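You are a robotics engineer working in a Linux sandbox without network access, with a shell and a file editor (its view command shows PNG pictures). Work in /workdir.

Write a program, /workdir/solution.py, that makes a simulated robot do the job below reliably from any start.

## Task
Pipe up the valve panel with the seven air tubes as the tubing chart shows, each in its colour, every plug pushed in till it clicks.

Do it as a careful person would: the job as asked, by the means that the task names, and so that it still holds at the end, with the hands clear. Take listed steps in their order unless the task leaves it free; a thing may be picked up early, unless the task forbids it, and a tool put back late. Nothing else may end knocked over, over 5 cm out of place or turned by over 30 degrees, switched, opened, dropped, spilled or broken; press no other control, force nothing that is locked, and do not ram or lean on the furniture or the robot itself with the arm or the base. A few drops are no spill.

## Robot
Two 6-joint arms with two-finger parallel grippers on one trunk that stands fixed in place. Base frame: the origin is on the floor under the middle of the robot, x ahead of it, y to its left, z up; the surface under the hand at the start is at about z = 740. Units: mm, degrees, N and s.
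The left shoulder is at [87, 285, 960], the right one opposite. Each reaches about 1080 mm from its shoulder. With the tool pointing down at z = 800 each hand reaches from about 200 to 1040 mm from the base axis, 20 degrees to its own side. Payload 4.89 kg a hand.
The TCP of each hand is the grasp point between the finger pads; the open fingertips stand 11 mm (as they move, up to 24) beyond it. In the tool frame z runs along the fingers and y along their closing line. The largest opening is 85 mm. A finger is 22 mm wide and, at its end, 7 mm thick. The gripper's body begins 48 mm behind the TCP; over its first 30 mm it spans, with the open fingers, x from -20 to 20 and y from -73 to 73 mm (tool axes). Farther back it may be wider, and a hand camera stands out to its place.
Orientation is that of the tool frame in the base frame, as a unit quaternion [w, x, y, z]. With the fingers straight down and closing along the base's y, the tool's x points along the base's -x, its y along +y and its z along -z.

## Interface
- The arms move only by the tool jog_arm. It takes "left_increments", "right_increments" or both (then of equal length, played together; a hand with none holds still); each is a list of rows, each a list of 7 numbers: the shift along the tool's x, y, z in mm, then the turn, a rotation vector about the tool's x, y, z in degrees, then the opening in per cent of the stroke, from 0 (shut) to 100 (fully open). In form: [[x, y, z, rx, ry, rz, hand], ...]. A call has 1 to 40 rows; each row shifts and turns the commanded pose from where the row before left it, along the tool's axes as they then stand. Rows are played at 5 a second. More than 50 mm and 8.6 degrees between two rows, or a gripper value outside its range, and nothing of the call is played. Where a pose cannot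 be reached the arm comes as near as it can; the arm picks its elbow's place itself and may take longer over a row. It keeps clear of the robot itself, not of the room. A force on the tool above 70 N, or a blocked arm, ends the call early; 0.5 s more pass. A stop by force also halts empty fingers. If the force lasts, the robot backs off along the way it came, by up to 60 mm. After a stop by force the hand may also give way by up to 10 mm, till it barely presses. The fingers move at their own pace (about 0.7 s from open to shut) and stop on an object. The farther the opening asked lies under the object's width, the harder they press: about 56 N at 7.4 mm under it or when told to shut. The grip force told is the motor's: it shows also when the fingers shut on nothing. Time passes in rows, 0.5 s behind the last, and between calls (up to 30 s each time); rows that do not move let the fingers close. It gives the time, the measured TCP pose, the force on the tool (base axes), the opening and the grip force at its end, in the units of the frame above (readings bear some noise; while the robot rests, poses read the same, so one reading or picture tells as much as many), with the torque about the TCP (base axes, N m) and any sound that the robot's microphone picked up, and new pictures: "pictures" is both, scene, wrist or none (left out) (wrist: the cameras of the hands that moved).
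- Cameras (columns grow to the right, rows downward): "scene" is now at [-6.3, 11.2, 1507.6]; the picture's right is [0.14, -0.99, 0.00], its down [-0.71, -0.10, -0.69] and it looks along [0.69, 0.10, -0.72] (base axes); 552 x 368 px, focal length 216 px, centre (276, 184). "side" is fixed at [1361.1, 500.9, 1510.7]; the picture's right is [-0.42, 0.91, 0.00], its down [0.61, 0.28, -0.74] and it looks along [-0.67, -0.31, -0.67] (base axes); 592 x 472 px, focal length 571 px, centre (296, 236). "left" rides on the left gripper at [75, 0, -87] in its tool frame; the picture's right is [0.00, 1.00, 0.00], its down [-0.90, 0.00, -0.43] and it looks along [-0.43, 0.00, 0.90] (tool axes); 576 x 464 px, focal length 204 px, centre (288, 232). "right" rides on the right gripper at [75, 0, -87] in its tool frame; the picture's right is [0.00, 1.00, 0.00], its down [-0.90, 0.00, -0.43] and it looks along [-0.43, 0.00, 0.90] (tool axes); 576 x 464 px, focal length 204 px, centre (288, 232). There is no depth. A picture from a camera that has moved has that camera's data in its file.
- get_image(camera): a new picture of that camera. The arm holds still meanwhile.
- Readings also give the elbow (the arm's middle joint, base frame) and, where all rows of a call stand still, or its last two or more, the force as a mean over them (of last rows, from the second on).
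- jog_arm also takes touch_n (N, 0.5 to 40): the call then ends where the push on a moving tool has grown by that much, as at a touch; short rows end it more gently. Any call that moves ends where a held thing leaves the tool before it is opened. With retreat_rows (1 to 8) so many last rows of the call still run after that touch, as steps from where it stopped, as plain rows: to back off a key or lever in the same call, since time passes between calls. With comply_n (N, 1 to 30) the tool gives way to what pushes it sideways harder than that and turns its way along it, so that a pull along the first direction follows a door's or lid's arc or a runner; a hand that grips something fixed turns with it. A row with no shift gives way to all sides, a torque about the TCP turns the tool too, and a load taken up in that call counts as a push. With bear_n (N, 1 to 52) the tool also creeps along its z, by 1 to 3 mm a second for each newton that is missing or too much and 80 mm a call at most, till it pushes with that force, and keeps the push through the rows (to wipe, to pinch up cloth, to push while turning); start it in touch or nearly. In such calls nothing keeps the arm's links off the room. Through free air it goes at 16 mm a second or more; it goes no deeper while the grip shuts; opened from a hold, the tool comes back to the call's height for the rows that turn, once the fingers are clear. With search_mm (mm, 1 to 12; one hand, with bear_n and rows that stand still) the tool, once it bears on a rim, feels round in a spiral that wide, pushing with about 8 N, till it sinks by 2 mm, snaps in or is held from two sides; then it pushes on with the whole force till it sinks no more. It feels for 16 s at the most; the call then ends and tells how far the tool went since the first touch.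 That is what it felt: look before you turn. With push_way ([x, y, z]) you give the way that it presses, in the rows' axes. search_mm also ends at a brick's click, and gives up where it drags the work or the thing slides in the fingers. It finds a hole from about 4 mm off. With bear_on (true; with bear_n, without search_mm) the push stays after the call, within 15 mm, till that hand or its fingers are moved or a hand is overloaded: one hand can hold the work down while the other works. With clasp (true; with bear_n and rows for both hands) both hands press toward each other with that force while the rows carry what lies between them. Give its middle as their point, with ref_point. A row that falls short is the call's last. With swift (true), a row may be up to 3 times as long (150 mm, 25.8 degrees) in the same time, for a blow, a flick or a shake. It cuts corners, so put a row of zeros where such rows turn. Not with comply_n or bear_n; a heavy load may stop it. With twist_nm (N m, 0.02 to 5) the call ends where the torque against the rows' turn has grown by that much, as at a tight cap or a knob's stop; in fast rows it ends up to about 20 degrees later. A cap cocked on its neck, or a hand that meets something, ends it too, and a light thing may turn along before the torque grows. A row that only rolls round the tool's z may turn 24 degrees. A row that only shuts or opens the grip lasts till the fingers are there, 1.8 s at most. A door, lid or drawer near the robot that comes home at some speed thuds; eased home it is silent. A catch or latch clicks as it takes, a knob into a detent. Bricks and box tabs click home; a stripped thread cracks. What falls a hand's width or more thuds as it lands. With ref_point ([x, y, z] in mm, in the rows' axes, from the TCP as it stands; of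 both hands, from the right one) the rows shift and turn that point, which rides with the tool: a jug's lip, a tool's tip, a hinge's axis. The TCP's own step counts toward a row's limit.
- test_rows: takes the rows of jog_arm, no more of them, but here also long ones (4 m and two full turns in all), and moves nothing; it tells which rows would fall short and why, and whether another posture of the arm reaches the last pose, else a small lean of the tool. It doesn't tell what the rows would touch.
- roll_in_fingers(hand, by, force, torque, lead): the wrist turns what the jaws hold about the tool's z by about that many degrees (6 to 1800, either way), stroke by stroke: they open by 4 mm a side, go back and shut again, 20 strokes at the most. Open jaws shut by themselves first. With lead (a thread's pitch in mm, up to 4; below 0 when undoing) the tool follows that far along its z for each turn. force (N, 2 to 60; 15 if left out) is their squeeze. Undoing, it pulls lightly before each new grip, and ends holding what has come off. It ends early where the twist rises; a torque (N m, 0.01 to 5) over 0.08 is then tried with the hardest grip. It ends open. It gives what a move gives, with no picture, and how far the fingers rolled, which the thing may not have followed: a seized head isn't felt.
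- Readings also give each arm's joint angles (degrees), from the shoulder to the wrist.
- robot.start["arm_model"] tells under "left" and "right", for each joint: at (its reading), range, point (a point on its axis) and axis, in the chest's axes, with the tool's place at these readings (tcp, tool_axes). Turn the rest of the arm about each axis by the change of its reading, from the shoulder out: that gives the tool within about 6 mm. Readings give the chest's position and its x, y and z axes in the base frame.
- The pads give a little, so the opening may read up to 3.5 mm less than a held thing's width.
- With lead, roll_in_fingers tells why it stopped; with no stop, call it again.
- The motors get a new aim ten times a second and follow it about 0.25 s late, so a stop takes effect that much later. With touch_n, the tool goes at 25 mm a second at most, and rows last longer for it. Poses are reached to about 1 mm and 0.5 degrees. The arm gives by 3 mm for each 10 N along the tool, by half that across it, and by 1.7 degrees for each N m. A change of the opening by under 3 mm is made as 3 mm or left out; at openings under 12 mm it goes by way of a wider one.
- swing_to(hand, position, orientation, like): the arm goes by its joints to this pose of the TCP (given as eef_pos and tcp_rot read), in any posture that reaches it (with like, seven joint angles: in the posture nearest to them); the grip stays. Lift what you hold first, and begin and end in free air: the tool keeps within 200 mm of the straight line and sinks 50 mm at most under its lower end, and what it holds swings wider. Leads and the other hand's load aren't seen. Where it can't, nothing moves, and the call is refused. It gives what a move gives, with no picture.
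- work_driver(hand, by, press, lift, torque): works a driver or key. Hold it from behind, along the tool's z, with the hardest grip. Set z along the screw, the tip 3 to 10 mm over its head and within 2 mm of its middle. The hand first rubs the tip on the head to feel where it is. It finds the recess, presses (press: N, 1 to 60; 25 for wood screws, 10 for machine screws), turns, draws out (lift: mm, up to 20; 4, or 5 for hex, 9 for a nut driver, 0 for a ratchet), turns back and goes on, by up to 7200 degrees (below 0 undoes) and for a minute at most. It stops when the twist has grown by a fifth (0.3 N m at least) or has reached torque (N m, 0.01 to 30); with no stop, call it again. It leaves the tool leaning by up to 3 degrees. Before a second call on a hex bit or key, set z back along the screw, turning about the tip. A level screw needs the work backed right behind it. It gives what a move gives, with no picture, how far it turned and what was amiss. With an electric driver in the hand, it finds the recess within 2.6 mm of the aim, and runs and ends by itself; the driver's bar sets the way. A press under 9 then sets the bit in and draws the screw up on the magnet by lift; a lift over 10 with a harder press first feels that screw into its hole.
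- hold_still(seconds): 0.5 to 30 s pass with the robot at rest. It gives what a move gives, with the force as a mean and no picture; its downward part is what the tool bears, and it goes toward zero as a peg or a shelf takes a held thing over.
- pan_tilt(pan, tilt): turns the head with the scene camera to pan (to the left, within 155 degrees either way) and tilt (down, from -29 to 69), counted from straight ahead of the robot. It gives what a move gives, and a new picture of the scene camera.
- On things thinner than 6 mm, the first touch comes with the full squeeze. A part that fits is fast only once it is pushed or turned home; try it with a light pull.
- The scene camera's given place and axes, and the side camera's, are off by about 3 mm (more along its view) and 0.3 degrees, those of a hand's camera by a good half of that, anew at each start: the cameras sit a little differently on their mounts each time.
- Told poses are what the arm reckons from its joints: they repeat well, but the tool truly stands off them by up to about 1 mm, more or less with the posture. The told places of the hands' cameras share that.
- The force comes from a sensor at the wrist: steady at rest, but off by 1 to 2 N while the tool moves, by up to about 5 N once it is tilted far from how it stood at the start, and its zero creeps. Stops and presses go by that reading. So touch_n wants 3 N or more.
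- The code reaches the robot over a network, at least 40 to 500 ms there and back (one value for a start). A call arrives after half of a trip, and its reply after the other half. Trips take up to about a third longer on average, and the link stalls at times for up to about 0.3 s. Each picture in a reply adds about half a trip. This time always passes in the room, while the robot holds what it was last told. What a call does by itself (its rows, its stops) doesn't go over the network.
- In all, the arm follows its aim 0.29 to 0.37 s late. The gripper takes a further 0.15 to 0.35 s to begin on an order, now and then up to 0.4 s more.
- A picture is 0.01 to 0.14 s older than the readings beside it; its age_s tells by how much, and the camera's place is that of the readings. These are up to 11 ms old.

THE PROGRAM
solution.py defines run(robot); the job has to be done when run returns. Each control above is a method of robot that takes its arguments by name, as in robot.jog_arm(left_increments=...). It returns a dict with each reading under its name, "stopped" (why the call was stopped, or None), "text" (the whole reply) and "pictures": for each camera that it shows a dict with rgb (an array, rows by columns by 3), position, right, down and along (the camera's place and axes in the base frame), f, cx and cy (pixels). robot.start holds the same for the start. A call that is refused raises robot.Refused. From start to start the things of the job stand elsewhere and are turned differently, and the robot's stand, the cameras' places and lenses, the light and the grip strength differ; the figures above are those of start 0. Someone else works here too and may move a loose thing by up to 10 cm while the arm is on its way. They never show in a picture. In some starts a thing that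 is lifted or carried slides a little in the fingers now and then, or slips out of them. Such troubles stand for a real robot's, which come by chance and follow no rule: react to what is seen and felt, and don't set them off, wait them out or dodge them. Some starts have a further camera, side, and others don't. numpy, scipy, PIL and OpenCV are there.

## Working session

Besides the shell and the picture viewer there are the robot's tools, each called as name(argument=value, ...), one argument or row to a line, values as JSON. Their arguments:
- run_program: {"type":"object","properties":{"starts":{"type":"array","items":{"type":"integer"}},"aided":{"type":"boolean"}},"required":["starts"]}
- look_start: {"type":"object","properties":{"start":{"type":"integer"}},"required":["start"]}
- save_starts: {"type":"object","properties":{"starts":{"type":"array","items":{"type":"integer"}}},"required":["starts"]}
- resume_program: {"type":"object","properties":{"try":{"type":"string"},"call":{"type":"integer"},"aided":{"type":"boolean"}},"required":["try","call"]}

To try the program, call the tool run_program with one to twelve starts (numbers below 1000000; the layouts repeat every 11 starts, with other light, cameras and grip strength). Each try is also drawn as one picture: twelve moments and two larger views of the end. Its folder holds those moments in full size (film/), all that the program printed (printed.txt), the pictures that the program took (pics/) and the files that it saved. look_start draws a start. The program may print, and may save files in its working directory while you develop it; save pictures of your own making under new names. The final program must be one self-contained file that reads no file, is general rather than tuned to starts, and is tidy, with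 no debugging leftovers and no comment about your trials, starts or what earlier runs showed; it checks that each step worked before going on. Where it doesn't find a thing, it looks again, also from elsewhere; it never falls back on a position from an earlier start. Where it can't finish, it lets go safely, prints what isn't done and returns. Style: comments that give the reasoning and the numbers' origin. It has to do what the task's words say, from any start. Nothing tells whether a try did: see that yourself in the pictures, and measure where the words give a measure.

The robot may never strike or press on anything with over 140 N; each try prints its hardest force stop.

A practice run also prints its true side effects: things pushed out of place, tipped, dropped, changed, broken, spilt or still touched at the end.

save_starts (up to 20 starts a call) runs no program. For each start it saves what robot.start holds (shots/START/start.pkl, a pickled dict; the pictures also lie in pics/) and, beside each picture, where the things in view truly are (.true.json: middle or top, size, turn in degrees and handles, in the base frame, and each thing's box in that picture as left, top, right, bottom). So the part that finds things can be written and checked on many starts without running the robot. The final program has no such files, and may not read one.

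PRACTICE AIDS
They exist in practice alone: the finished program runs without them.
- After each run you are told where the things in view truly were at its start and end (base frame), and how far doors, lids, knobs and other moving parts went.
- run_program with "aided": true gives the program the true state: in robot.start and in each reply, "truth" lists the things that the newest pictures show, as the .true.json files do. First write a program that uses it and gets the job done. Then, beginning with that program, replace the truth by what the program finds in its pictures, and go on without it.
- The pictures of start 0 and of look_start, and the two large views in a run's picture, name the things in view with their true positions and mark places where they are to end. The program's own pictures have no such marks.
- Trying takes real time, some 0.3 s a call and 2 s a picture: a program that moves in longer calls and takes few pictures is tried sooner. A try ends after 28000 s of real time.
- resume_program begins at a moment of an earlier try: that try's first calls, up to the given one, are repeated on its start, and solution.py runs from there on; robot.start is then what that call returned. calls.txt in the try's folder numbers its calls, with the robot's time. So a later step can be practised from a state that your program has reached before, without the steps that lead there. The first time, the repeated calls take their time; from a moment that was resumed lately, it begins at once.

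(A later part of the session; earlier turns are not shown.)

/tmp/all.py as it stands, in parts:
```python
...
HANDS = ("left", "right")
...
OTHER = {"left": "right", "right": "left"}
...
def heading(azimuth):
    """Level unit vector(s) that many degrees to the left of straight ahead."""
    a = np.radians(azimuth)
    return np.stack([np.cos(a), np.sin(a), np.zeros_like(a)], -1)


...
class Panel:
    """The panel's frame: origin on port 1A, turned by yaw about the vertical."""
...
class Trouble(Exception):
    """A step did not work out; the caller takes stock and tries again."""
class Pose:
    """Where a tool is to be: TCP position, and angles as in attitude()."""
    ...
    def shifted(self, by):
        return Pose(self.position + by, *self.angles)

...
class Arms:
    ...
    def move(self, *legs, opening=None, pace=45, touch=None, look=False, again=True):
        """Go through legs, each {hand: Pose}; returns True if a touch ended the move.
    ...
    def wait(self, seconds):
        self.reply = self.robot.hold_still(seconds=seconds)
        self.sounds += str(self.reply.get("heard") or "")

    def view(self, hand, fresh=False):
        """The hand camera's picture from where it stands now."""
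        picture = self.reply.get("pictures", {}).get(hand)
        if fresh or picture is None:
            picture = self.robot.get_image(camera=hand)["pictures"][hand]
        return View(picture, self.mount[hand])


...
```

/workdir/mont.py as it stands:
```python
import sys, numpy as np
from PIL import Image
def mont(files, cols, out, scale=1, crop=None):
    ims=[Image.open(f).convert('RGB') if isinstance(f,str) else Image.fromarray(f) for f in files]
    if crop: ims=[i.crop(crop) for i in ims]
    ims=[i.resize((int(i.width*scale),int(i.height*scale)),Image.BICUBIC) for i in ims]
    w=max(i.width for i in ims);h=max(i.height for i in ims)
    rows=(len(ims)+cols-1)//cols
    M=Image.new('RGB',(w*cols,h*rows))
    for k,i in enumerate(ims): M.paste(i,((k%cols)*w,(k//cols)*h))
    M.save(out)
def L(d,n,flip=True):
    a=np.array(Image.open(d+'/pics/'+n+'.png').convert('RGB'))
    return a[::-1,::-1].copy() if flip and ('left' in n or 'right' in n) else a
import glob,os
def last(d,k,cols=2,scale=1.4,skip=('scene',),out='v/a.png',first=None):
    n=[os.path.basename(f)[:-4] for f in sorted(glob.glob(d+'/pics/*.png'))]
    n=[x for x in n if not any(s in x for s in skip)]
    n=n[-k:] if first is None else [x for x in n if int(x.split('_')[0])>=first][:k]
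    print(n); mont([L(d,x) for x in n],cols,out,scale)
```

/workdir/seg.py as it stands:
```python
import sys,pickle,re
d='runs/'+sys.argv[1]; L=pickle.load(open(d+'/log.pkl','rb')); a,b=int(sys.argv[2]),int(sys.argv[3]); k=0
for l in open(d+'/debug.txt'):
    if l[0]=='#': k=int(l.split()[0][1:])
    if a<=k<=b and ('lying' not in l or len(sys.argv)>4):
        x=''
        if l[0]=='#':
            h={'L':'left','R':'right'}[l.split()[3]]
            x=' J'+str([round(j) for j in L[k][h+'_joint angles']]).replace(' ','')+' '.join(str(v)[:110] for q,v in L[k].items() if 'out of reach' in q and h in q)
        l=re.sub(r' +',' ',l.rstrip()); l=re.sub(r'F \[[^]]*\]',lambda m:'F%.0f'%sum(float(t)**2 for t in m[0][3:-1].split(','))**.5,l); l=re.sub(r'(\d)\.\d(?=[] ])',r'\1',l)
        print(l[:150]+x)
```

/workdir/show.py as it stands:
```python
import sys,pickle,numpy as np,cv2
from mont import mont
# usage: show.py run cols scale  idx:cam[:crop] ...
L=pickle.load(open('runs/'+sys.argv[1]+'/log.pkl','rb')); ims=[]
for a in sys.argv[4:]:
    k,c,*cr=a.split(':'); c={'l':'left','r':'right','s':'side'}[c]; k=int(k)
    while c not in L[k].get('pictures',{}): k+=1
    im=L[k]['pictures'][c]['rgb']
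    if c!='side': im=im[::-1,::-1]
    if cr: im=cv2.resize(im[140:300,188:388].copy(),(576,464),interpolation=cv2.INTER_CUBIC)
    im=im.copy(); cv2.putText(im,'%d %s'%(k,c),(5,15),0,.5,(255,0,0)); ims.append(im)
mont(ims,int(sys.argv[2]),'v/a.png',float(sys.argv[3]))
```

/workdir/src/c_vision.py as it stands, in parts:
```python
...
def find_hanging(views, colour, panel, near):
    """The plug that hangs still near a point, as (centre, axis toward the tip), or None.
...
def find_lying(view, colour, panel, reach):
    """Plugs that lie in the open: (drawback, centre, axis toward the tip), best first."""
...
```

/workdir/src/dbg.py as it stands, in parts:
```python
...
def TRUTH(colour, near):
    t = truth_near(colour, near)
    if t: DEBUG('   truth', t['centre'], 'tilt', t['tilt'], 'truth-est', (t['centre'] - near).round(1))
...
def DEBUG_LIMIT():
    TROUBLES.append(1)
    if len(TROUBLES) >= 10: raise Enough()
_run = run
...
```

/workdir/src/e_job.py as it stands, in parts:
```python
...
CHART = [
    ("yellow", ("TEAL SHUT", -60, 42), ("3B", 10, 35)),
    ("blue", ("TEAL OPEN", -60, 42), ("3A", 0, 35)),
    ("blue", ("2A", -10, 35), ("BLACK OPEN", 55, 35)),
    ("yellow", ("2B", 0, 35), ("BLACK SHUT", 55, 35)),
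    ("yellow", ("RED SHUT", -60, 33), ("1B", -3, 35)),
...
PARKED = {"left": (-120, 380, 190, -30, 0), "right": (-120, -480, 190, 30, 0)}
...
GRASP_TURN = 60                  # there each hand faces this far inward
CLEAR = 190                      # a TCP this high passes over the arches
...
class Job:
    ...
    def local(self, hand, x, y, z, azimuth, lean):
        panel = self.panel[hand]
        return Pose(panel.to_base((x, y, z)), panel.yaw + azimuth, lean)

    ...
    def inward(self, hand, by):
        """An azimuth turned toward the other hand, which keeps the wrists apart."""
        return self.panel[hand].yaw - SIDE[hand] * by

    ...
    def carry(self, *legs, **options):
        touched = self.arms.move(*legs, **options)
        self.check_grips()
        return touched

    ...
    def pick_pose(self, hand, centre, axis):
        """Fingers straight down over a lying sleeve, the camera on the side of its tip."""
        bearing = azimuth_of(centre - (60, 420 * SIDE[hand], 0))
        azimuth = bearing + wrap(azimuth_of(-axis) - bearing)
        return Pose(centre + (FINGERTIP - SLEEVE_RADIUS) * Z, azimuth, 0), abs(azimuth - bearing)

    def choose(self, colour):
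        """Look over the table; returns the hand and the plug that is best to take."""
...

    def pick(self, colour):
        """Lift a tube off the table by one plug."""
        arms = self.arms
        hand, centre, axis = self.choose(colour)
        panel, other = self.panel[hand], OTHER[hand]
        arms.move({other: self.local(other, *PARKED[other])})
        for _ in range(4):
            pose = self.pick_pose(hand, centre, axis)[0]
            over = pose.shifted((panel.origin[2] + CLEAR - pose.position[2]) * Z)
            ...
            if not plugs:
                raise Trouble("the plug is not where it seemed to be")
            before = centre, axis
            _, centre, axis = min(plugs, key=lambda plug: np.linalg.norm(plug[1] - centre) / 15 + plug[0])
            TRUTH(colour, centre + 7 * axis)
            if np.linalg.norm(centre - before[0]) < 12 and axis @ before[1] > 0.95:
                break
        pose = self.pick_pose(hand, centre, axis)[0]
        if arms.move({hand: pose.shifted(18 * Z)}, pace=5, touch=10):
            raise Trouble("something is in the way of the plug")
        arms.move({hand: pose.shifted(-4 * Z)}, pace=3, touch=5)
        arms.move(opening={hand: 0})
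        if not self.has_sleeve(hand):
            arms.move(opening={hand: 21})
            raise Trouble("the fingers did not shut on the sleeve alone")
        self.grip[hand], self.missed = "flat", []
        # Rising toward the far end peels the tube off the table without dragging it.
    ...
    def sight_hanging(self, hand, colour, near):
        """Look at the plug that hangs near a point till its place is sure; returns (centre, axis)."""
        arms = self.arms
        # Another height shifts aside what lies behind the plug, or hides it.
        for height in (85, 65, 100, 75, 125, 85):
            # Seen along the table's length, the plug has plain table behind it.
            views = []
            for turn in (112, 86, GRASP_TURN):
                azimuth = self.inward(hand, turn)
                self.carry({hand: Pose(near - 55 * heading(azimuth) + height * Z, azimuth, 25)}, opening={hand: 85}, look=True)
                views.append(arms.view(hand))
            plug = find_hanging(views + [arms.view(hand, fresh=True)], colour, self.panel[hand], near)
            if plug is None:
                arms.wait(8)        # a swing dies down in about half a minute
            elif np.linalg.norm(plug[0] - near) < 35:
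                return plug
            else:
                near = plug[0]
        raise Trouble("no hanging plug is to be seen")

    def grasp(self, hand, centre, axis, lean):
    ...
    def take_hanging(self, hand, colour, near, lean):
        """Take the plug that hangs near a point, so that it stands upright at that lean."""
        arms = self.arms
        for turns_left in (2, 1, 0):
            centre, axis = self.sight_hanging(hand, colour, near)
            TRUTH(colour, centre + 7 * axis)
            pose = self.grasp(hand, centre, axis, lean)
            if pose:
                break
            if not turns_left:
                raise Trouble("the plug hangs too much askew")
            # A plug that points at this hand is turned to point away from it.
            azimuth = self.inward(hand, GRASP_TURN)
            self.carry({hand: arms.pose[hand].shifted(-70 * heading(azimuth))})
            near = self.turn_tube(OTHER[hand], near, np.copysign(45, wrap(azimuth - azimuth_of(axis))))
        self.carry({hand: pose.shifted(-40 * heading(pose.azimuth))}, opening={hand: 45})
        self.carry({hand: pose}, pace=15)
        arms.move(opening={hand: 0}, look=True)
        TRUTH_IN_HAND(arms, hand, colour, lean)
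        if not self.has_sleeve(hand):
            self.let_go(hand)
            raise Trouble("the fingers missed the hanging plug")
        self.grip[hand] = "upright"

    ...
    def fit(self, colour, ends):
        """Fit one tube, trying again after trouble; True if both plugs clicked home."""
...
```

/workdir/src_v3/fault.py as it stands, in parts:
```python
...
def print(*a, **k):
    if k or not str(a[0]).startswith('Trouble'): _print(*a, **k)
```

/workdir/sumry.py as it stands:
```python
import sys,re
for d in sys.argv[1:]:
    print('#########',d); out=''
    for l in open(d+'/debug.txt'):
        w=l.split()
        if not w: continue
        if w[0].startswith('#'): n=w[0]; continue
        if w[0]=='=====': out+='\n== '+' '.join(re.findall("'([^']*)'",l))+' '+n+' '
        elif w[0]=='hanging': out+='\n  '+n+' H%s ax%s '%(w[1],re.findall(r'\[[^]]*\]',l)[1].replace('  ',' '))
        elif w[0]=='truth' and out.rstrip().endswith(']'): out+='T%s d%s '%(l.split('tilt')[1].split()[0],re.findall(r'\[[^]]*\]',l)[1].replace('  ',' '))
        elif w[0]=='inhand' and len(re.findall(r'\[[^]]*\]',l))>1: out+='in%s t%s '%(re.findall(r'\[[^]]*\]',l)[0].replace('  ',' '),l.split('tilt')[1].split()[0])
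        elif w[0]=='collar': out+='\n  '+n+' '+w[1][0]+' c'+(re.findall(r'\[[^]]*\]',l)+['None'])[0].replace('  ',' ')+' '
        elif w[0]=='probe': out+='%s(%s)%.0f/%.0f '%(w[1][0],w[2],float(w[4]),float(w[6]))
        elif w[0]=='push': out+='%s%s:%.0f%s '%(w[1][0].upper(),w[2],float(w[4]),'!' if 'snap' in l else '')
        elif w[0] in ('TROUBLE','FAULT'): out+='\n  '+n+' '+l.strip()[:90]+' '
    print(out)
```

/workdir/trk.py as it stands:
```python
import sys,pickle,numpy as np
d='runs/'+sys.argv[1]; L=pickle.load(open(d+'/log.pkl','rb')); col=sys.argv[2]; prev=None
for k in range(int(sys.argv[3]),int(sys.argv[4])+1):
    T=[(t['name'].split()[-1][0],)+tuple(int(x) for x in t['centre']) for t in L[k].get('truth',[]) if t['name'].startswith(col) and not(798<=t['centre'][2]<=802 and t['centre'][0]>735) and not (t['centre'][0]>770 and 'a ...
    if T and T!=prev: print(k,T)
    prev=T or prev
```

View /workdir/v/a.png

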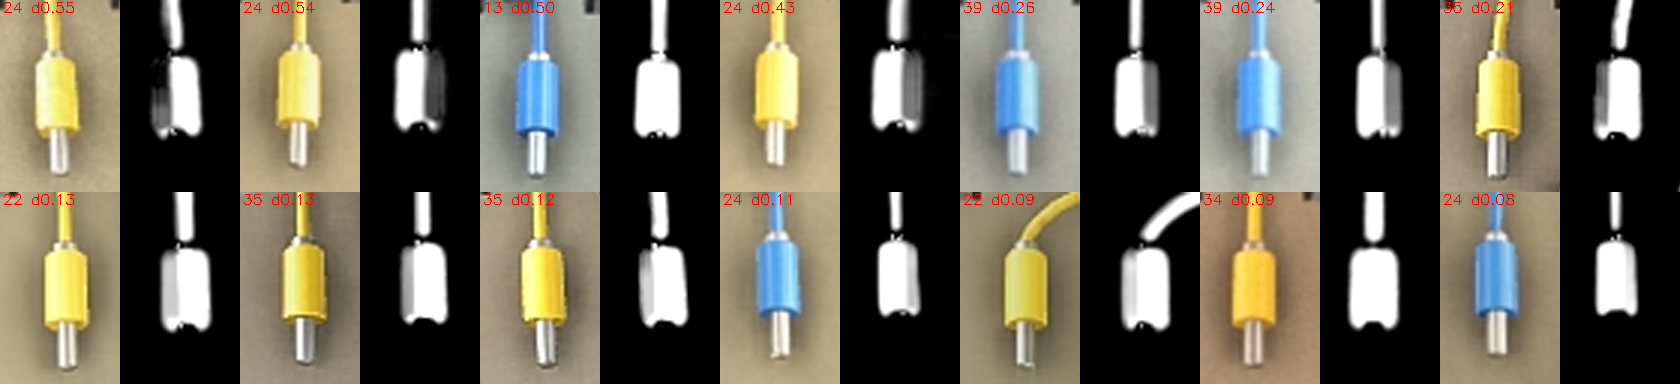

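```bash
cd /workdir && grep -n -A1 '=====' runs/030_start33/debug.txt | cut -c1-70 | tr -s ' ' | grep -v '^--' | paste - - | cut -c1-130; python trk.py 030_start33 blue 0 345 | awk 'NR%1==0' | cut -c1-200 | tail -60 | head -0; python - <<'E'
import pickle,numpy as np
L=pickle.load(open('/workdir/runs/030_start33/log.pkl','rb'))
for k,o in enumerate(L[:345]):
    if o.get('heard') and 'thud' in o['heard']: print(k,o['heard'])
prev=None
for k,o in enumerate(L[:345]):
    T=sorted(tuple(int(x) for x in t['centre']) for t in o.get('truth',[]) if t['name']=='blue air tube' and t['centre'][2]<780)
    if T and (prev is None or len(T)!=len(prev) or np.abs(np.array(T)-prev).max()>15): print(k,T); prev=np.array(T)
E
```

```text
12: ===== yellow [('TEAL SHUT', -60, 42), ('3B', 10, 35)]	13-#5 18.4 choose:668 L [687.4 387.5 986.9] err [-0.5 0.7 0.3] az -0
118: ===== blue [('TEAL OPEN', -60, 42), ('3A', 0, 35)]	119-#76 195.4 choose:668 L [688. 386.4 987.1] err [ 0.1 -0.4 0.5] az
217: ===== blue [('2A', -10, 35), ('BLACK OPEN', 55, 35)]	218-#133 362.1 choose:668 L [688.8 386.2 986.8] err [ 0.9 -0.6 0.2] a
306: ===== yellow [('2B', 0, 35), ('BLACK SHUT', 55, 35)]	307-#203 541.6 choose:668 L [687.3 387.5 986.6] err [-0.6 0.7 0. ] a
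432: ===== yellow [('RED SHUT', -60, 33), ('1B', -3, 35)]	433-#299 795.1 choose:668 L [688.7 387.3 985.7] err [ 0.8 0.5 -0.9] a
495: ===== blue [('RED OPEN', -60, 33), ('1A', -3, 35)]	496-#342 904.4 choose:668 L [687.8 385.7 985.9] err [-0.1 -1.1 -0.7] a
590: ===== black [('AIR OUT', -85, 33), ('AIR IN', 0, 35)]	591-#405 1002.2 choose:668 L [688.1 386.3 986.9] err [ 0.2 -0.5 0.3] 
14 thud
48 thud
84 thud, thud, thud, thud
164 thud
0 [(681, 399, 744), (707, 235, 747), (711, 389, 746)]
82 [(682, 399, 744), (706, 235, 748)]
84 [(636, 89, 4), (682, 399, 744), (706, 235, 748)]
95 [(636, 89, 4), (704, 237, 747)]
139 [(636, 89, 4)]
```

```bash
cd /workdir && python seg.py 030_start33 76 88 | cut -c1-120; python - <<'E'
import pickle,numpy as np
L=pickle.load(open('/workdir/runs/030_start33/log.pkl','rb'))
for k in range(80,90):
    print(k,[(t['name'][5:],)+tuple(int(x) for x in t['centre']) for t in L[k].get('truth',[]) if t['name'].startswith('blue')][:9])
import glob
# where every dropped tube came to lie, in the panel's frame
import re
for d in sorted(glob.glob('/workdir/runs/030_start*')):
    L=pickle.load(open(d+'/log.pkl','rb')); txt=open(d+'/debug.txt').read()
    x=np.array(re.findall(r'\[([^]]*)\]',[l for l in txt.split('\n') if 'calib' in l][1])[1].split(),float)
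    k=0
    for l in txt.split('\n'):
        if l[:1]=='#': k=int(l.split()[0][1:])
        if '=====' in l: col=l.split()[1]
        if 'FAULT' in l and 'of 1' in l:
            def S(rng): 
                for j in rng:
                    T=[t for t in L[j].get('truth',[]) if t['name'].startswith(col) and t['centre'][2]<775]
                    if len(T)>=3: return T
                return []
            A=S(range(k+4,k+14)); B=[t for j in range(max(k-16,0),k+1) for t in L[j].get('truth',[]) if t['name'].startswith(col)]
            new=[t for t in A if all(np.linalg.norm(np.array(t['centre'])-b['centre'])>8 for b in B)]
            print(d[-2:],k,l.split()[1],l.split()[-1],[(int(t['centre'][0]-x[0]),int(t['centre'][1]-x[1])) for t in new])
E
```

```text
#76 195 choose:668 L [688. 386 987] err [ 0 -0 0] az -0 ln 5 bk 0 F1 gap 22.5 J[-10,18,0,94,117,89,-10]
#76 195 choose:668 R [ 686 -193 987. ] err [-0 -1. -0] az -0 ln 5 bk 0 F0 gap 22.5 J[8,23,0,87,115,91,9]
#77 197 pick:688 R [ 667 -334. 986] err [ 0 -1 -0] az 30 ln 0 bk 0 F1 gap 22.5 J[-5,18,0,92,110,90,-35]
#78 202 pick:693 L [654 240. 842] err [-0 0 -0] az 74 ln 0 bk -0 F1 gap 22.5 J[4,29,0,101,129,90,78]
 truth [654.0, 233.0, 746] tilt 90 truth-est [ 0 1. -0]
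#79 206 pick:706 L [655 238 780] err [-0 -0 -0] az 73 ln -0 bk 0 F0 gap 22.5 J[4,35,0,102,137,90,78]
#80 208 pick:708 L [656. 238 763] err [ 0 -0 4] az 73 ln -0 bk 0 F1 gap 22 stopped in row 8 (left hand): TOUCH; the comm
#81 210 pick:709 L [655 238 764] err [-0 0. 0] az 73 ln -0 bk 0 F1 gap 12.9 J[4,36,0,103,139,90,78]
#82 215 pick:718 L [ 648 401. 1148] err [ 1. -0 0] az 73 ln -0 bk 0 F0 gap 12.9 J[-11,11,0,77,88,90,61]
#83 221 take_tube:808 L [ 647 107 1156] err [-0 -0 -0] az -90 ln -0 bk 0 F1 gap 12.9 J[16,22,0,61,84,90,-74]
 FAULT left of 1 row -1 0 sight_hanging
#85 230 sight_hanging:729 R [668 -11. 937] err [0 0. 0] az 112 ln 25 bk -0 F2 gap 85.2 J[15,35,0,77,109,65,-98]
 TROUBLE the plug slipped from the left hand
#87 232 recover:992 L [ 647 107 1156] err [-0 -0 -0] az -90 ln -0 bk 0 F1 gap 39.9 J[16,22,0,61,84,90,-74]
#88 233 recover:992 R [668 -11. 986] err [ 0 0. -0] az 112 ln 25 bk -0 F2 gap 40.5 J[15,32,0,74,103,65,-98]
80 [('air tube', 711, 389, 746), ('tube plug', 785, 539, 746), ('tube plug', 654, 233, 746), ('air tube', 681, 399, 744), ('tube plug', 647, 563, 746), ('tube plug', 726, 239, 750), ('air tube', 706, 235, 747)]
81 [('air tube', 711, 389, 746), ('tube plug', 785, 539, 746), ('tube plug', 654, 233, 746), ('air tube', 681, 399, 744), ('tube plug', 647, 563, 746), ('tube plug', 726, 239, 750), ('air tube', 706, 235, 747)]
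82 [('air tube', 673, 447, 1006), ('tube plug', 686, 437, 841), ('tube plug', 646, 395, 1131), ('air tube', 682, 399, 744), ('tube plug', 647, 563, 746), ('tube plug', 726, 239, 750), ('air tube', 706, 235, 748)]
83 [('air tube', 655, 55, 1013), ('tube plug', 663, 56, 847), ('tube plug', 647, 113, 1139), ('air tube', 682, 399, 744), ('tube plug', 647, 563, 746), ('tube plug', 726, 239, 750), ('air tube', 706, 235, 748)]
84 [('air tube', 636, 89, 4), ('tube plug', 768, 189, 7), ('tube plug', 525, -32, 7), ('air tube', 682, 399, 744), ('tube plug', 647, 563, 746), ('tube plug', 726, 239, 750), ('air tube', 706, 235, 748)]
85 [('air tube', 636, 89, 4), ('tube plug', 768, 189, 7), ('tube plug', 525, -32, 7), ('air tube', 682, 399, 744), ('tube plug', 647, 563, 746), ('tube plug', 726, 239, 750), ('air tube', 706, 235, 748)]
86 [('air tube', 636, 89, 4), ('tube plug', 525, -32, 7), ('air tube', 682, 399, 744), ('tube plug', 647, 563, 746), ('tube plug', 726, 239, 750), ('air tube', 706, 235, 748), ('tube plug', 796, 373, 754)]
87 [('air tube', 636, 89, 4), ('tube plug', 525, -32, 7), ('air tube', 682, 399, 744), ('tube plug', 647, 563, 746), ('tube plug', 726, 239, 750), ('air tube', 706, 235, 748), ('tube plug', 796, 373, 754)]
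88 [('air tube', 636, 89, 4), ('tube plug', 525, -32, 7), ('air tube', 682, 399, 744), ('tube plug', 647, 563, 746), ('tube plug', 726, 239, 750), ('air tube', 706, 235, 748), ('tube plug', 796, 373, 754)]
89 [('air tube', 636, 89, 4), ('air tube', 682, 399, 744), ('tube plug', 647, 563, 746), ('tube plug', 726, 239, 750), ('air tube', 706, 235, 748), ('tube plug', 796, 373, 754), ('tube plug', 651, 79, 747)]
33 13 right sight_hanging []
33 83 left sight_hanging [(-151, -57), (-262, -178)]
33 208 right pick []
33 425 right sight_hanging [(-70, -97), (-139, -4), (-118, -133)]
34 121 right let_go [(-76, -89)]
34 177 right pick []
34 305 right take_hanging []
35 12 right sight_hanging []
35 224 right take_hanging [(-201, -1), (-145, 81), (-144, -8)]
35 370 right sight_hanging [(-106, 84), (-150, 16), (-119, -3)]
36 97 left pick []
37 10 right pick []
37 74 right take_hanging [(-94, -72), (-133, -8), (-153, -82)]
37 140 left take_hanging [(-224, 50)]
37 319 left take_hanging [(-107, -90), (-135, -24), (-198, -151)]
38 119 right take_hanging [(-84, 5), (-128, -29)]
38 154 left sight_hanging [(-40, 247), (-63, 391), (-114, 106)]
38 214 right take_tube [(-74, -258), (-187, -159), (-83, -396)]
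39 17 right take_hanging [(-77, -41), (-143, -51), (-130, -139)]
39 81 left take_tube [(-70, 118), (-124, 234), (-168, 54)]
39 182 right take_hanging [(-219, -24), (-173, -112), (-131, -33)]
```

```bash
cd /workdir && python sumry.py runs/030_start35 | head -32 | cut -c1-170; python seg.py 030_start35 56 84 | cut -c1-110 | grep -v sight_ | head -40
```

```text
######### runs/030_start35

== TEAL SHUT 3B #4 
  #12 FAULT right of 1 row -1 0 sight_hanging 
  #14 TROUBLE the plug slipped from the right hand 
  #28 H0.9 ax[ 0.9 -3.9 -57.2] 
  #39 H0.97 ax[ 5.2 10.8 -56. ] 
  #44 FAULT left of 2 row 12 31 plug_in 
  #46 l c[ 0. -0.4 0. ] 
  #46 r c[-0.5 0.4 0. ] l(0)19/5 l(6)24/2 l(-6)20/9 r(0)7/3 
  #55 TROUBLE the plug does not go into TEAL SHUT 
  #89 H0.85 ax[-11.2 -38.8 -40.6] 
  #96 l c[ 0.2 -0.3 0. ] 
  #96 r c[-0.5 0.1 0. ] l(0)23/13 l(6)18/7 l(-6)29/7 r(0)7/7 
  #105 TROUBLE the plug does not go into TEAL SHUT 
  #120 H0.85 ax[ -3. -32.7 -46.9] 
  #127 l c[-0.1 -0.1 0. ] 
  #127 r c[ 0.1 -0.  0. ] l(0)13/4 l(6)13/8 l(-6)19/14 r(0)5/5 
  #136 TROUBLE the plug does not go into TEAL SHUT 
  #160 H0.96 ax[-13.4 39.2 -39.6] 
  #169 H0.82 ax[-13.6 38. -40.7] 
  #180 H0.86 ax[ 15.5 -26.7 -48.3] 
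  #187 l c[ 0. -0.2 0. ] 
  #187 r c[-0.4 0.3 0. ] l(0)8/7 r(0)8/6 L34:15! R34:14! 
== TEAL OPEN 3A #199 
  #211 H0.91 ax[ -0.4  1.1 -57.3] T3 d[-0.4 -1.2 -0.3] 
  #222 H0.94 ax[ 1.9 -10.2 -56.4] T10 d[-0.9 -0.1 -0.6] 
  #224 FAULT right of 1 row -1 0 take_hanging 
  #226 TROUBLE the plug slipped from the right hand 
  #240 H0.93 ax[ 0.1  1.6 -57.3] 
  #251 H0.92 ax[ 1. -11.9 -56. ] 
  #258 l c[-0. -0.1 0. ] in[-0.6 0.4 1.3] t1 
#57 168 recover:978 L [ 805 -131 828. ] err [0 0 0] az -60 ln 45 bk -0 F4 gap 12.7 J[21,60,0,67,165,63,-30]
#57 168 recover:978 R [ 731 -223 843] err [0 0 0] az 9 ln 34 bk -1 F3 gap 12.7 J[5,35,0,111,180,88,-4]
#58 170 recover:978 L [ 805 -131 835] err [ 0. 0. -0] az -60 ln 45 bk -0 F4 gap 12.7 J[21,60,0,67,164,63,-30]
#58 170 recover:978 R [ 731 -223 850] err [ 0 0 -0] az 9 ln 34 bk -1 F4 gap 12.7 J[5,34,0,110,179,88,-4]
#59 171 recover:978 L [ 805 -131 843] err [ 0 -0 0] az -60 ln 45 bk -0 F4 gap 12.7 J[21,59,0,67,164,63,-30]
#59 171 recover:978 R [ 731 -223 859] err [0. 0 0] az 9 ln 34 bk -1 F3 gap 12.7 J[5,33,0,110,178,88,-4]
#60 172 recover:978 L [ 805 -131. 851] err [ 0 0 -0] az -60 ln 45 bk -0 F4 gap 12.7 J[21,58,0,67,163,63,-30]
#61 174 recover:978 L [ 805 -131. 859] err [-0 0 0] az -60 ln 45 bk -0 F3 gap 12.7 J[21,57,0,67,162,63,-30]
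#62 178 recover:980 L [688 -71 915] err [-0. 1. 0] az -60 ln 42 bk 0 F3 gap 12.7 J[21,38,0,94,167,65,-31]
#62 178 recover:980 R [ 615 -165 916] err [-0 -0 -0] az 10 ln 34 bk 0 F3 gap 12.7 J[12,18,0,123,176,91,2]
#63 182 take_tube:824 L [594 7. 861] err [-0 0. 0] az -60 ln 41 bk -0 F3 gap 12.7 J[16,32,0,117,181,63,-36]
#63 182 take_tube:824 R [ 594 -46. 1105] err [-0 -0. 0] az 60 ln 34 bk 0 F2 gap 12.7 J[14,7,0,101,134,66,-40]
#65 184 let_go:795 L [594 7 861] err [-0 0 0. ] az -60 ln 41 bk -0 F3 gap 50.5 J[16,32,0,117,181,63,-36]
#66 185 let_go:796 L [561 63 872. ] err [-0 0 0] az -60 ln 41 bk -0 F4 gap 50.5 J[11,25,0,126,182,60,-41]
```

```bash
cd /workdir && python seg.py 030_start35 67 128 | cut -c1-130 | grep -E 'hanging|take_tube|let_go' | grep -v 'sight_hanging.*az -\(112\|86\)' | cut -c1-95; python show.py 030_start35 4 0.7 89:l 93:l:c 96:l:c 96:s 120:l 124:l:c 127:l:c 127:s
```

```text
#69 192 sight_hanging:729 L [570 47 937] err [-0 0 -0] az -60 ln 25 bk -0 F2 gap 85.3 J[17,17,0
#74 208 sight_hanging:729 L [570 47 918. ] err [-0 0 0] az -60 ln 25 bk -0 F2 gap 85.3 J[17,18,
#79 223 sight_hanging:729 L [570 47 952] err [-0 -0 -0] az -60 ln 25 bk 0 F2 gap 85.3 J[17,15,0
#84 239 sight_hanging:729 L [571 48. 928. ] err [0 0 0] az -60 ln 25 bk -0 F2 gap 85.3 J[17,18,
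#89 254 sight_hanging:729 L [570 47 977] err [-0 0 -0] az -60 ln 25 bk 0 F2 gap 85.3 J[17,13,0,
 hanging 0.85 [610 -7. 849] [-11 -38 -40] discord 1.98 least 0.68 drift 0.06
#91 259 take_hanging:782 L [578 37 860] err [-0 -0 -0] az -45 ln 61 bk -41 F5 gap 45.1 J[6,47,0
#92 261 take_hanging:783 L [607 9. 860] err [-0 -0 -0] az -45 ln 62 bk -41 F5 gap 45.1 J[9,49,0
#93 263 take_hanging:784 L [607 9. 860] err [-0. -0 -0] az -45 ln 62 bk -41 F5 gap 12.7 J[9,49,
#114 329 take_tube:824 L [594 6 861] err [ 0 -0 -0] az -60 ln 42 bk -0 F3 gap 12.7 J[16,32,0,11
#114 329 take_tube:824 R [ 596 -46 1105] err [ 1. -0 0] az 60 ln 35 bk -0 F2 gap 12.7 J[14,7,0,
#116 331 let_go:795 L [594 6 861] err [0 0. 0. ] az -60 ln 42 bk -0 F3 gap 50.0 J[16,32,0,117,1
#117 333 let_go:796 L [562. 62 871] err [-0 -0 0] az -60 ln 42 bk -0 F3 gap 50.0 J[11,25,0,126,
#120 340 sight_hanging:729 L [571. 47 938. ] err [-0 -0 0] az -60 ln 24 bk -0 F3 gap 84.8 J[17,
 hanging 0.85 [608 -1 850] [ -3. -32 -46] discord 0.63 least 0.74 drift 0.0
#122 344 take_hanging:782 L [574 40 862] err [-0 -0 -0. ] az -45 ln 63 bk -28 F5 gap 44.8 J[8,4
#123 346 take_hanging:783 L [603 12 862] err [-0 -1 -0] az -45 ln 63 bk -28 F5 gap 44.8 J[11,47
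#124 347 take_hanging:784 L [603 12 862] err [-0 -0 -0] az -45 ln 63 bk -28 F5 gap 12.7 J[11,47
```

View /workdir/v/a.png

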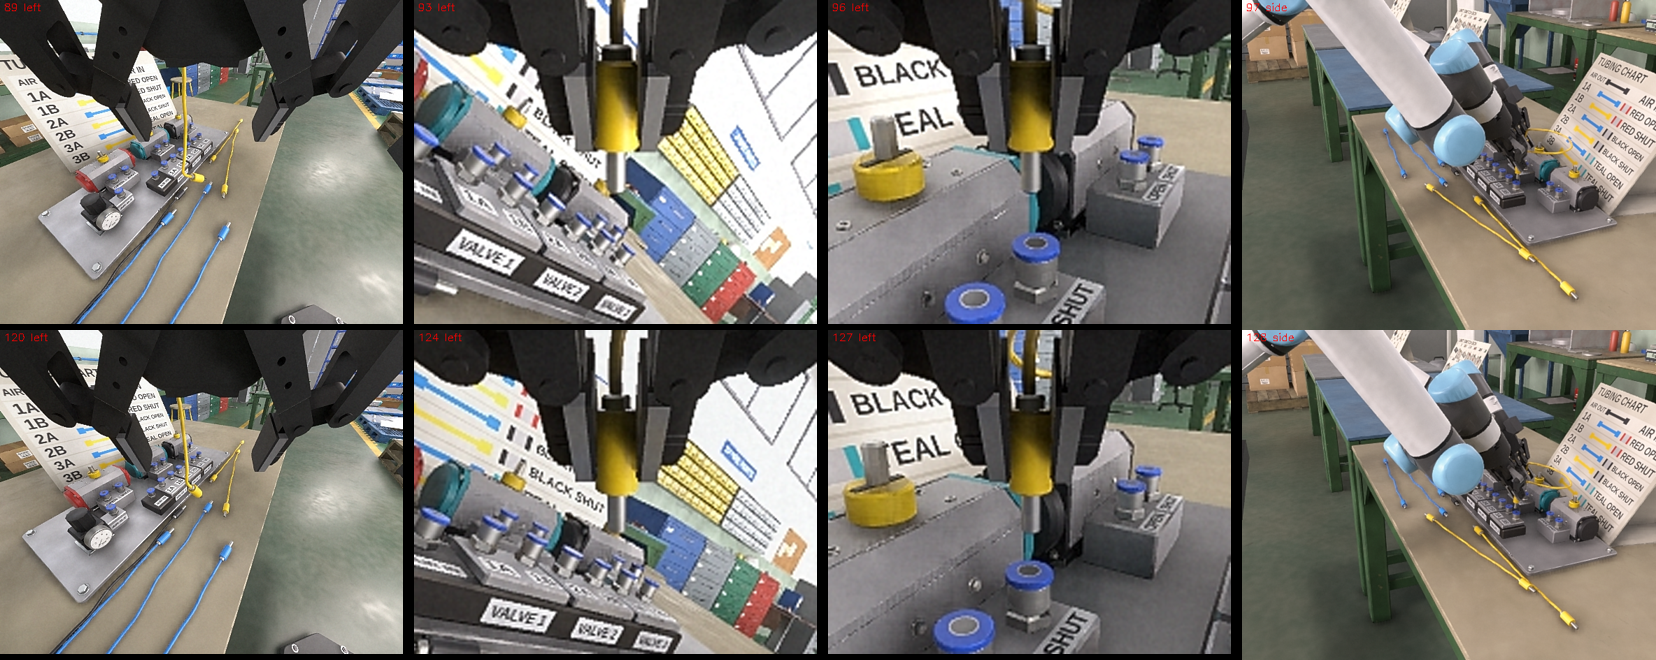

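```bash
cd /workdir && python - <<'E'
def sub(f,a,b):
    s=open(f).read(); assert s.count(a)==1,(f,a,s.count(a)); open(f,'w').write(s.replace(a,b))
def cut(f,a,b,new):
    s=open(f).read(); i=s.index(a); j=s.index(b,i); open(f,'w').write(s[:i]+new+s[j:])
f='src/e_job.py'
cut(f,'    def pick(self','        if arms.move({hand: pose.shifted(18','''    def sight_lying(self, hand, colour, centre, axis):
        """Look at a lying plug from close above till its place is sure; returns (centre, axis)."""
        arms, panel = self.arms, self.panel[hand]
        for _ in range(5):
            pose = self.pick_pose(hand, centre, axis)[0]
            over = pose.shifted((panel.origin[2] + CLEAR - pose.position[2]) * Z)
            legs = [{hand: over}] if np.linalg.norm((arms.pose[hand].position - over.position)[:2]) > 70 else []
            # Each further look is from another side, where glare and shadow fall otherwise.
            aside = (0, 30, -30)[len(self.missed) % 3] * heading(pose.azimuth + 90)
            arms.move(*legs, {hand: pose.shifted(80 * Z + aside)}, opening={hand: 21}, look=True)
            self.missed.append(centre)
            # Someone may have moved the tube meanwhile, by 100 mm at the most.
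            plugs = [plug for plug in find_lying(arms.view(hand), colour, panel, 220)
                     if np.linalg.norm(plug[1] - centre) < 120]
            if plugs:
                before = centre, axis
                _, centre, axis = min(plugs, key=lambda plug: np.linalg.norm(plug[1] - centre) / 15 + plug[0])
                TRUTH(colour, centre + 7 * axis)
                if np.linalg.norm(centre - before[0]) < 12 and axis @ before[1] > 0.95:
                    return centre, axis
        raise Trouble("the plug is not where it seemed to be")

    def pick(self, colour):
        """Lift a tube off the table by one plug."""
        arms = self.arms
        hand, centre, axis = self.choose(colour)
        arms.move({OTHER[hand]: self.local(OTHER[hand], *PARKED[OTHER[hand]])})
        centre, axis = self.sight_lying(hand, colour, centre, axis)
        pose = self.pick_pose(hand, centre, axis)[0]
        arms.move({hand: pose.shifted(70 * Z)})
''')
cut(f,'        # Another height shifts aside','        raise Trouble("no hanging plug','''        # Another height shifts aside what lies behind the plug, or hides it.
        for attempt, height in enumerate((85, 65, 100, 75, 125, 85, 70, 100)):
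            # Seen along the table's length, the plug has plain table behind it. But
            # a tilted one may show end on that way, and needs views farther apart.
            wide, views = attempt % 2, []
            for turn in (112, GRASP_TURN, 10) if wide else (112, 86, GRASP_TURN):
                azimuth = self.inward(hand, turn)
                self.carry({hand: Pose(near - 55 * heading(azimuth) + height * Z, azimuth, 25)}, opening={hand: 85}, look=True)
                views.append(arms.view(hand))
            plug = find_hanging(views + [arms.view(hand, fresh=True)], colour, self.panel[hand], near)
            if plug is None:
                arms.wait(8)        # a swing dies down in about half a minute
            elif np.linalg.norm(plug[0] - near) < 35 and (wide or -plug[1][2] > np.cos(np.radians(25))):
                return plug
            else:
                near = plug[0]
''')
sub(f,'''            azimuth = self.inward(hand, GRASP_TURN)
            self.carry({hand: arms.pose[hand].shifted(-70 * heading(azimuth))})
''','''            azimuth = self.inward(hand, GRASP_TURN)
            self.carry({hand: Pose(centre - 125 * heading(azimuth) + 85 * Z, azimuth, 25)})
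''')
E
cat > src/res.py <<'E'

def _run(robot):
    import re
    job = Job(robot); s = robot.start
    for d, k, n, grip in RES:
        L = pickle.load(open('/workdir/runs/' + d + '/log.pkl', 'rb')) if 0 else None
        if np.linalg.norm(np.array(s['left_eef_pos']) - k) < 8: break
    for h, c in zip(HANDS, CAL[d]):
        job.panel[h], job.arms.mount[h] = Panel(c[:3], c[3]), np.array(c[4:]); job.arms.opening[h] = 0 if grip[h] else 40
    job.grip = dict(grip)
    colour, *ends = CHART[n]
    print(job.fit(colour, dict(zip(HANDS, ends))))
E
cat > mkres.py <<'E'
import sys,re,pickle
# usage: mkres.py run:call:tube:leftgrip:rightgrip ...
RES=[];CAL={}
for a in sys.argv[1:]:
    d,k,n,l,r=a.split(':'); L=pickle.load(open('runs/'+d+'/log.pkl','rb'))
    CAL[d]=[[float(x) for x in re.findall(r'\[([^]]*)\]',t)[1].split()] for t in open('runs/'+d+'/debug.txt') if 'calib' in t][-2:]
    RES.append((d,list(L[int(k)]['left_eef_pos']),int(n),{'left':l or None,'right':r or None}))
open('/tmp/res.py','w').write('\nRES = %r\nCAL = %r\n'%(RES,CAL)+open('src/res.py').read())
E
python mkres.py 030_start35:62:0:askew:upright 030_start39:326:6:: && sed -i 's/>= 10: raise Enough/>= 5: raise Enough/' src/dbg.py && ./build.sh e_job.py /tmp/res.py
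```

```text
Traceback (most recent call last):
  File "/workdir/mkres.py", line 7, in <module>
    RES.append((d,list(L[int(k)]['left_eef_pos']),int(n),{'left':l or None,'right':r or None}))
                       ~~~~~~~~~^^^^^^^^^^^^^^^^
KeyError: 'left_eef_pos'
```

resume_program(
  try="030_start35",
  call=62,
  aided=true,
)

```text
start 35: the program crashed; ended at 178 s after 0 calls; force stops 0; side effects: air line yellow g a is still touched; air line yellow g b is still touched; air line yellow g is still touched; picture: runs/031_start35/film.png
truly, at the start (base frame, mm): black air tube middle [670.0, 137.0, 743.0]; black tube plug middle [669.0, 304.0, 746.0], turned -150.0 degrees; black tube plug middle [671.0, -30.0, 746.0], turned -149.0 degrees; blue air tube middle [617.0, 90.0, 743.0]; blue tube plug middle [612.0, 257.0, 746.0], turned -151.0 degrees; blue tube plug middle [624.0, -77.0, 746.0], turned -12.0 degrees; yellow air tube middle [675.0, -348.0, 743.0]; yellow tube plug middle [666.0, -181.0, 746.0], turned -5.0 degrees; yellow tube plug middle [682.0, -514.0, 746.0], turned -151.0 degrees; blue air tube middle [660.0, 200.0, 743.0]; blue tube plug middle [657.0, 367.0, 746.0], turned -165.0 degrees; blue tube plug middle [656.0, 33.0, 746.0], turned -7.0 degrees; yellow air tube middle [627.0, -245.0, 743.0]; yellow tube plug middle [584.0, -84.0, 746.0], turned 4.0 degrees; yellow tube plug middle [665.0, -408.0, 746.0], turned -127.0 degrees; blue air tube middle [559.0, 168.0, 743.0]
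truly, at the end (base frame, mm): black air tube middle [670.0, 137.0, 743.0]; black tube plug middle [669.0, 304.0, 746.0], turned -150.0 degrees; black tube plug middle [671.0, -30.0, 746.0], turned -149.0 degrees; blue air tube middle [617.0, 90.0, 743.0]; blue tube plug middle [612.0, 257.0, 746.0], turned -152.0 degrees; blue tube plug middle [624.0, -77.0, 746.0], turned -11.0 degrees; yellow air tube middle [675.0, -348.0, 743.0]; yellow tube plug middle [666.0, -181.0, 746.0], turned -5.0 degrees; yellow tube plug middle [682.0, -514.0, 746.0], turned -151.0 degrees; blue air tube middle [660.0, 200.0, 743.0]; blue tube plug middle [657.0, 367.0, 746.0], turned -165.0 degrees; blue tube plug middle [656.0, 33.0, 746.0], turned -7.0 degrees; yellow air tube middle [627.0, -245.0, 743.0]; yellow tube plug middle [584.0, -84.0, 747.0], turned 15.0 degrees; yellow tube plug middle [666.0, -408.0, 746.0], turned -168.0 degrees; blue air tube middle [559.0, 168.0, 743.0]
Traceback (most recent call last):
  File "solution.py", line 1097, in run
    try: _run(Spy(robot))
              ~~~^^^^^^^
  File "solution.py", line 1104, in __init__
    super().__init__(r); s.rng = np.random.default_rng(int(r.start['pictures']['left']['rgb'][::7, ::7].sum())); s.last = r.start; s.shut = {h: False for h in HANDS}; s.calm = 0
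                                                           ~~~~~~~~~~~~~~~~~~~^^^^^^^^
KeyError: 'left'
```

resume_program(
  try="030_start39",
  call=326,
  aided=true,
)

```text
start 39: the program crashed; ended at 971 s after 0 calls; force stops 0; side effects: none; picture: runs/032_start39/film.png
truly, at the start (base frame, mm): black air tube middle [776.0, 264.0, 743.0]; black tube plug middle [780.0, 431.0, 746.0], turned -94.0 degrees; black tube plug middle [773.0, 97.0, 746.0], turned -25.0 degrees; blue air tube middle [733.0, 297.0, 743.0]; blue tube plug middle [738.0, 464.0, 746.0], turned -155.0 degrees; blue tube plug middle [728.0, 130.0, 746.0], turned -15.0 degrees; yellow air tube middle [755.0, -222.0, 743.0]; yellow tube plug middle [728.0, -57.0, 746.0], turned 6.0 degrees; yellow tube plug middle [781.0, -387.0, 746.0], turned -174.0 degrees; blue air tube middle [688.0, 327.0, 743.0]; blue tube plug middle [698.0, 494.0, 746.0], turned -157.0 degrees; blue tube plug middle [678.0, 161.0, 746.0], turned -17.0 degrees; yellow air tube middle [761.0, -162.0, 744.0]; yellow tube plug middle [759.0, 5.0, 746.0], turned 1.0 degrees; yellow tube plug middle [733.0, -324.0, 746.0], turned 162.0 degrees; blue air tube middle [644.0, 261.0, 743.0]
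truly, at the end (base frame, mm): black air tube middle [776.0, 264.0, 743.0]; black tube plug middle [780.0, 431.0, 746.0], turned -94.0 degrees; black tube plug middle [773.0, 97.0, 746.0], turned -25.0 degrees; blue air tube middle [910.0, 126.0, 867.0]; blue tube plug middle [908.0, 192.0, 800.0], turned -84.0 degrees; blue tube plug middle [838.0, 97.0, 802.0], turned -156.0 degrees; yellow air tube middle [911.0, -53.0, 863.0]; yellow tube plug middle [908.0, -132.0, 800.0], turned 37.0 degrees; yellow tube plug middle [838.0, -5.0, 802.0], turned -157.0 degrees; blue air tube middle [907.0, -21.0, 867.0]; blue tube plug middle [908.0, -98.0, 800.0], turned 19.0 degrees; blue tube plug middle [838.0, 29.0, 802.0], turned -167.0 degrees; yellow air tube middle [914.0, -53.0, 842.0]; yellow tube plug middle [838.0, -73.0, 802.0], turned 42.0 degrees; yellow tube plug middle [908.0, 13.0, 800.0], turned 126.0 degrees; blue air tube middle [914.0, -18.0, 859.0]
Traceback (most recent call last):
  File "solution.py", line 1097, in run
    try: _run(Spy(robot))
              ~~~^^^^^^^
  File "solution.py", line 1104, in __init__
    super().__init__(r); s.rng = np.random.default_rng(int(r.start['pictures']['left']['rgb'][::7, ::7].sum())); s.last = r.start; s.shut = {h: False for h in HANDS}; s.calm = 0
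                                                           ~~~~~~~~~~~~~~~~~~~^^^^^^^^
KeyError: 'left'
```

```bash
cd /workdir && python sumry.py runs/031_start35 runs/032_start39 | cut -c1-140; grep -E 'lying|truth' runs/032_start39/debug.txt | head -5 | cut -c1-130
```

```text
######### runs/031_start35

######### runs/032_start39
```

```bash
cd /workdir && python mkres.py 030_start35:62:0:askew:upright 030_start39:325:6:: && sed -i 's/>= 10: raise Enough/>= 5: raise Enough/' src/dbg.py && ./build.sh e_job.py /tmp/res.py && grep -c 'RES = ' solution.py
```

```text
1133 solution.py
1
```

resume_program(
  try="030_start35",
  call=62,
  aided=true,
)

```text
start 35: the program ran to its end; ended at 905 s after 221 calls; force stops 0; side effects: none; picture: runs/033_start35/film.png
truly, at the start (base frame, mm): black air tube middle [670.0, 137.0, 743.0]; black tube plug middle [669.0, 304.0, 746.0], turned -150.0 degrees; black tube plug middle [671.0, -30.0, 746.0], turned -149.0 degrees; blue air tube middle [617.0, 90.0, 743.0]; blue tube plug middle [612.0, 257.0, 746.0], turned -151.0 degrees; blue tube plug middle [624.0, -77.0, 746.0], turned -12.0 degrees; yellow air tube middle [675.0, -348.0, 743.0]; yellow tube plug middle [666.0, -181.0, 746.0], turned -5.0 degrees; yellow tube plug middle [682.0, -514.0, 746.0], turned -151.0 degrees; blue air tube middle [660.0, 200.0, 743.0]; blue tube plug middle [657.0, 367.0, 746.0], turned -165.0 degrees; blue tube plug middle [656.0, 33.0, 746.0], turned -7.0 degrees; yellow air tube middle [627.0, -245.0, 743.0]; yellow tube plug middle [584.0, -84.0, 746.0], turned 4.0 degrees; yellow tube plug middle [665.0, -408.0, 746.0], turned -127.0 degrees; blue air tube middle [559.0, 168.0, 743.0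]
truly, at the end (base frame, mm): black air tube middle [670.0, 137.0, 743.0]; black tube plug middle [671.0, -30.0, 746.0], turned -149.0 degrees; blue air tube middle [617.0, 90.0, 743.0]; blue tube plug middle [624.0, -77.0, 746.0], turned -11.0 degrees; yellow air tube middle [676.0, -348.0, 743.0]; yellow tube plug middle [666.0, -181.0, 747.0], turned -176.0 degrees; yellow tube plug middle [683.0, -515.0, 747.0], turned 2.0 degrees; blue air tube middle [660.0, 200.0, 743.0]; blue tube plug middle [656.0, 33.0, 746.0], turned -7.0 degrees; yellow air tube middle [627.0, -245.0, 743.0]; yellow tube plug middle [584.0, -84.0, 747.0], turned 15.0 degrees; yellow tube plug middle [666.0, -408.0, 746.0], turned -169.0 degrees; blue air tube middle [559.0, 168.0, 743.0]; blue tube plug middle [573.0, 335.0, 746.0], turned -158.0 degrees; blue tube plug middle [545.0, 2.0, 746.0], turned -19.0 degrees; yellow air tube middle [781.0, -204.0, 814.0]
Trouble with the tube for TEAL SHUT: no hanging plug is to be seen.
Trouble with the tube for TEAL SHUT: no hanging plug is to be seen.
Trouble with the tube for TEAL SHUT: no hanging plug is to be seen.
Trouble with the tube for TEAL SHUT: no hanging plug is to be seen.
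True
```

resume_program(
  try="030_start39",
  call=325,
  aided=true,
)

```text
start 39: the program ran to its end; ended at 1094 s after 39 calls; force stops 0; side effects: none; picture: runs/034_start39/film.png
truly, at the start (base frame, mm): black air tube middle [776.0, 264.0, 743.0]; black tube plug middle [780.0, 431.0, 746.0], turned -94.0 degrees; black tube plug middle [773.0, 97.0, 746.0], turned -25.0 degrees; blue air tube middle [733.0, 297.0, 743.0]; blue tube plug middle [738.0, 464.0, 746.0], turned -155.0 degrees; blue tube plug middle [728.0, 130.0, 746.0], turned -15.0 degrees; yellow air tube middle [755.0, -222.0, 743.0]; yellow tube plug middle [728.0, -57.0, 746.0], turned 6.0 degrees; yellow tube plug middle [781.0, -387.0, 746.0], turned -174.0 degrees; blue air tube middle [688.0, 327.0, 743.0]; blue tube plug middle [698.0, 494.0, 746.0], turned -157.0 degrees; blue tube plug middle [678.0, 161.0, 746.0], turned -17.0 degrees; yellow air tube middle [761.0, -162.0, 744.0]; yellow tube plug middle [759.0, 5.0, 746.0], turned 1.0 degrees; yellow tube plug middle [733.0, -324.0, 746.0], turned 162.0 degrees; blue air tube middle [644.0, 261.0, 743.0]
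truly, at the end (base frame, mm): black air tube middle [888.0, 158.0, 869.0]; black tube plug middle [862.0, 209.0, 798.0], turned -109.0 degrees; black tube plug middle [838.0, 131.0, 794.0], turned -151.0 degrees; blue air tube middle [910.0, 126.0, 867.0]; blue tube plug middle [908.0, 192.0, 800.0], turned -84.0 degrees; blue tube plug middle [838.0, 97.0, 802.0], turned -156.0 degrees; yellow air tube middle [911.0, -53.0, 863.0]; yellow tube plug middle [908.0, -132.0, 800.0], turned 37.0 degrees; yellow tube plug middle [838.0, -5.0, 802.0], turned -157.0 degrees; blue air tube middle [907.0, -21.0, 867.0]; blue tube plug middle [908.0, -98.0, 800.0], turned 19.0 degrees; blue tube plug middle [838.0, 29.0, 802.0], turned -167.0 degrees; yellow air tube middle [914.0, -53.0, 842.0]; yellow tube plug middle [838.0, -73.0, 802.0], turned 42.0 degrees; yellow tube plug middle [908.0, 13.0, 800.0], turned 126.0 degrees; blue air tube middle [914.0, -18.0, 859.0]
True
```

```bash
cd /workdir && python sumry.py runs/033_start35 runs/034_start39 | cut -c1-140; grep -E 'lying|truth' runs/034_start39/debug.txt | head -5 | cut -c1-130
```

```text
######### runs/033_start35

  #16 H0.75 ax[ -1.6 -41.1 -39.9] 
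  #26 H0.77 ax[-13.7 -36.8 -41.7] 
  #41 H0.7 ax[ 20.7 -19.2 -49.8] 
  #41 TROUBLE no hanging plug is to be seen 
  #58 H0.57 ax[ -9.1 -35.8 -43.8] 
  #68 H0.74 ax[ 19.5 -33.3 -42.4] 
  #68 H0.72 ax[ 48.6 -14.9 -26.4] 
  #82 H0.75 ax[ -4.8 -36.2 -44.2] 
  #82 H0.71 ax[ 17.8 -24.7 -48.5] 
  #82 TROUBLE no hanging plug is to be seen 
  #99 H0.75 ax[-13.9 -39.4 -39.2] 
  #109 H0.74 ax[ -5. -35.8 -44.4] 
  #119 H0.78 ax[-15.4 -39.2 -38.9] 
  #124 H0.67 ax[ 22.1 -18.1 -49.7] 
  #124 TROUBLE no hanging plug is to be seen 
  #141 H0.72 ax[-12.4 -40. -39.1] 
  #151 H0.84 ax[-11.2 -37.7 -41.7] 
  #155 H0.79 ax[-21.5 -39.3 -35.8] 
  #165 H0.8 ax[-23.5 -37.1 -36.8] 
  #165 H0.7 ax[ 46.  2.5 -34. ] 
  #165 TROUBLE no hanging plug is to be seen 
  #185 H0.88 ax[ 0.9 -40.1 -40.9] 
  #189 H0.86 ax[ 1.9 -40.1 -40.9] 
  #199 H0.89 ax[ 20.1 33.2 -42.2] 
  #203 H0.88 ax[ 19.7 33.3 -42.3] 
  #209 l c[-0.2 -0.2 0. ] 
  #209 r c[-0.  0.3 0. ] l(0)8/6 r(0)9/7 R34:15! L34:14! 
######### runs/034_start39

  #12 H0.92 ax[ -0.8  3.6 -57.2] T2 d[-0.4 -0.7 0.2] 
  #22 H0.84 ax[ 2. -12.5 -55.9] T12 d[ 1.  0.5 -1.6] 
  #28 l cNone in[-1.1 0.4 1.7] t1 
  #28 r c[ 0.8 -0.1 0. ] in[-0.9 0.2 0.8] t1 l(0)7/6 r(0)5/5 R34:14! L34:14! 
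      lying black 0.89 [780.1 422.  746.9] 89.66 0.76 0.14 0.0 doubt 0.21 drawback 0.32
      lying black 0.57 [776.4 103.  746.9] -88.98 0.93 0.55 0.13 doubt 0.69 drawback 4.15
      lying black 0.57 [776.8 289.2 746.9] 88.09 1.0 0.82 0.0 doubt 0.6 drawback 4.04
      lying black 0.51 [776.3 240.6 746.9] -89.98 1.0 0.84 0.0 doubt 0.69 drawback 4.26
      lying black 0.57 [778.6 135.5 746.6] 90.05 1.0 0.72 0.0 doubt 0.47 drawback 3.58
```

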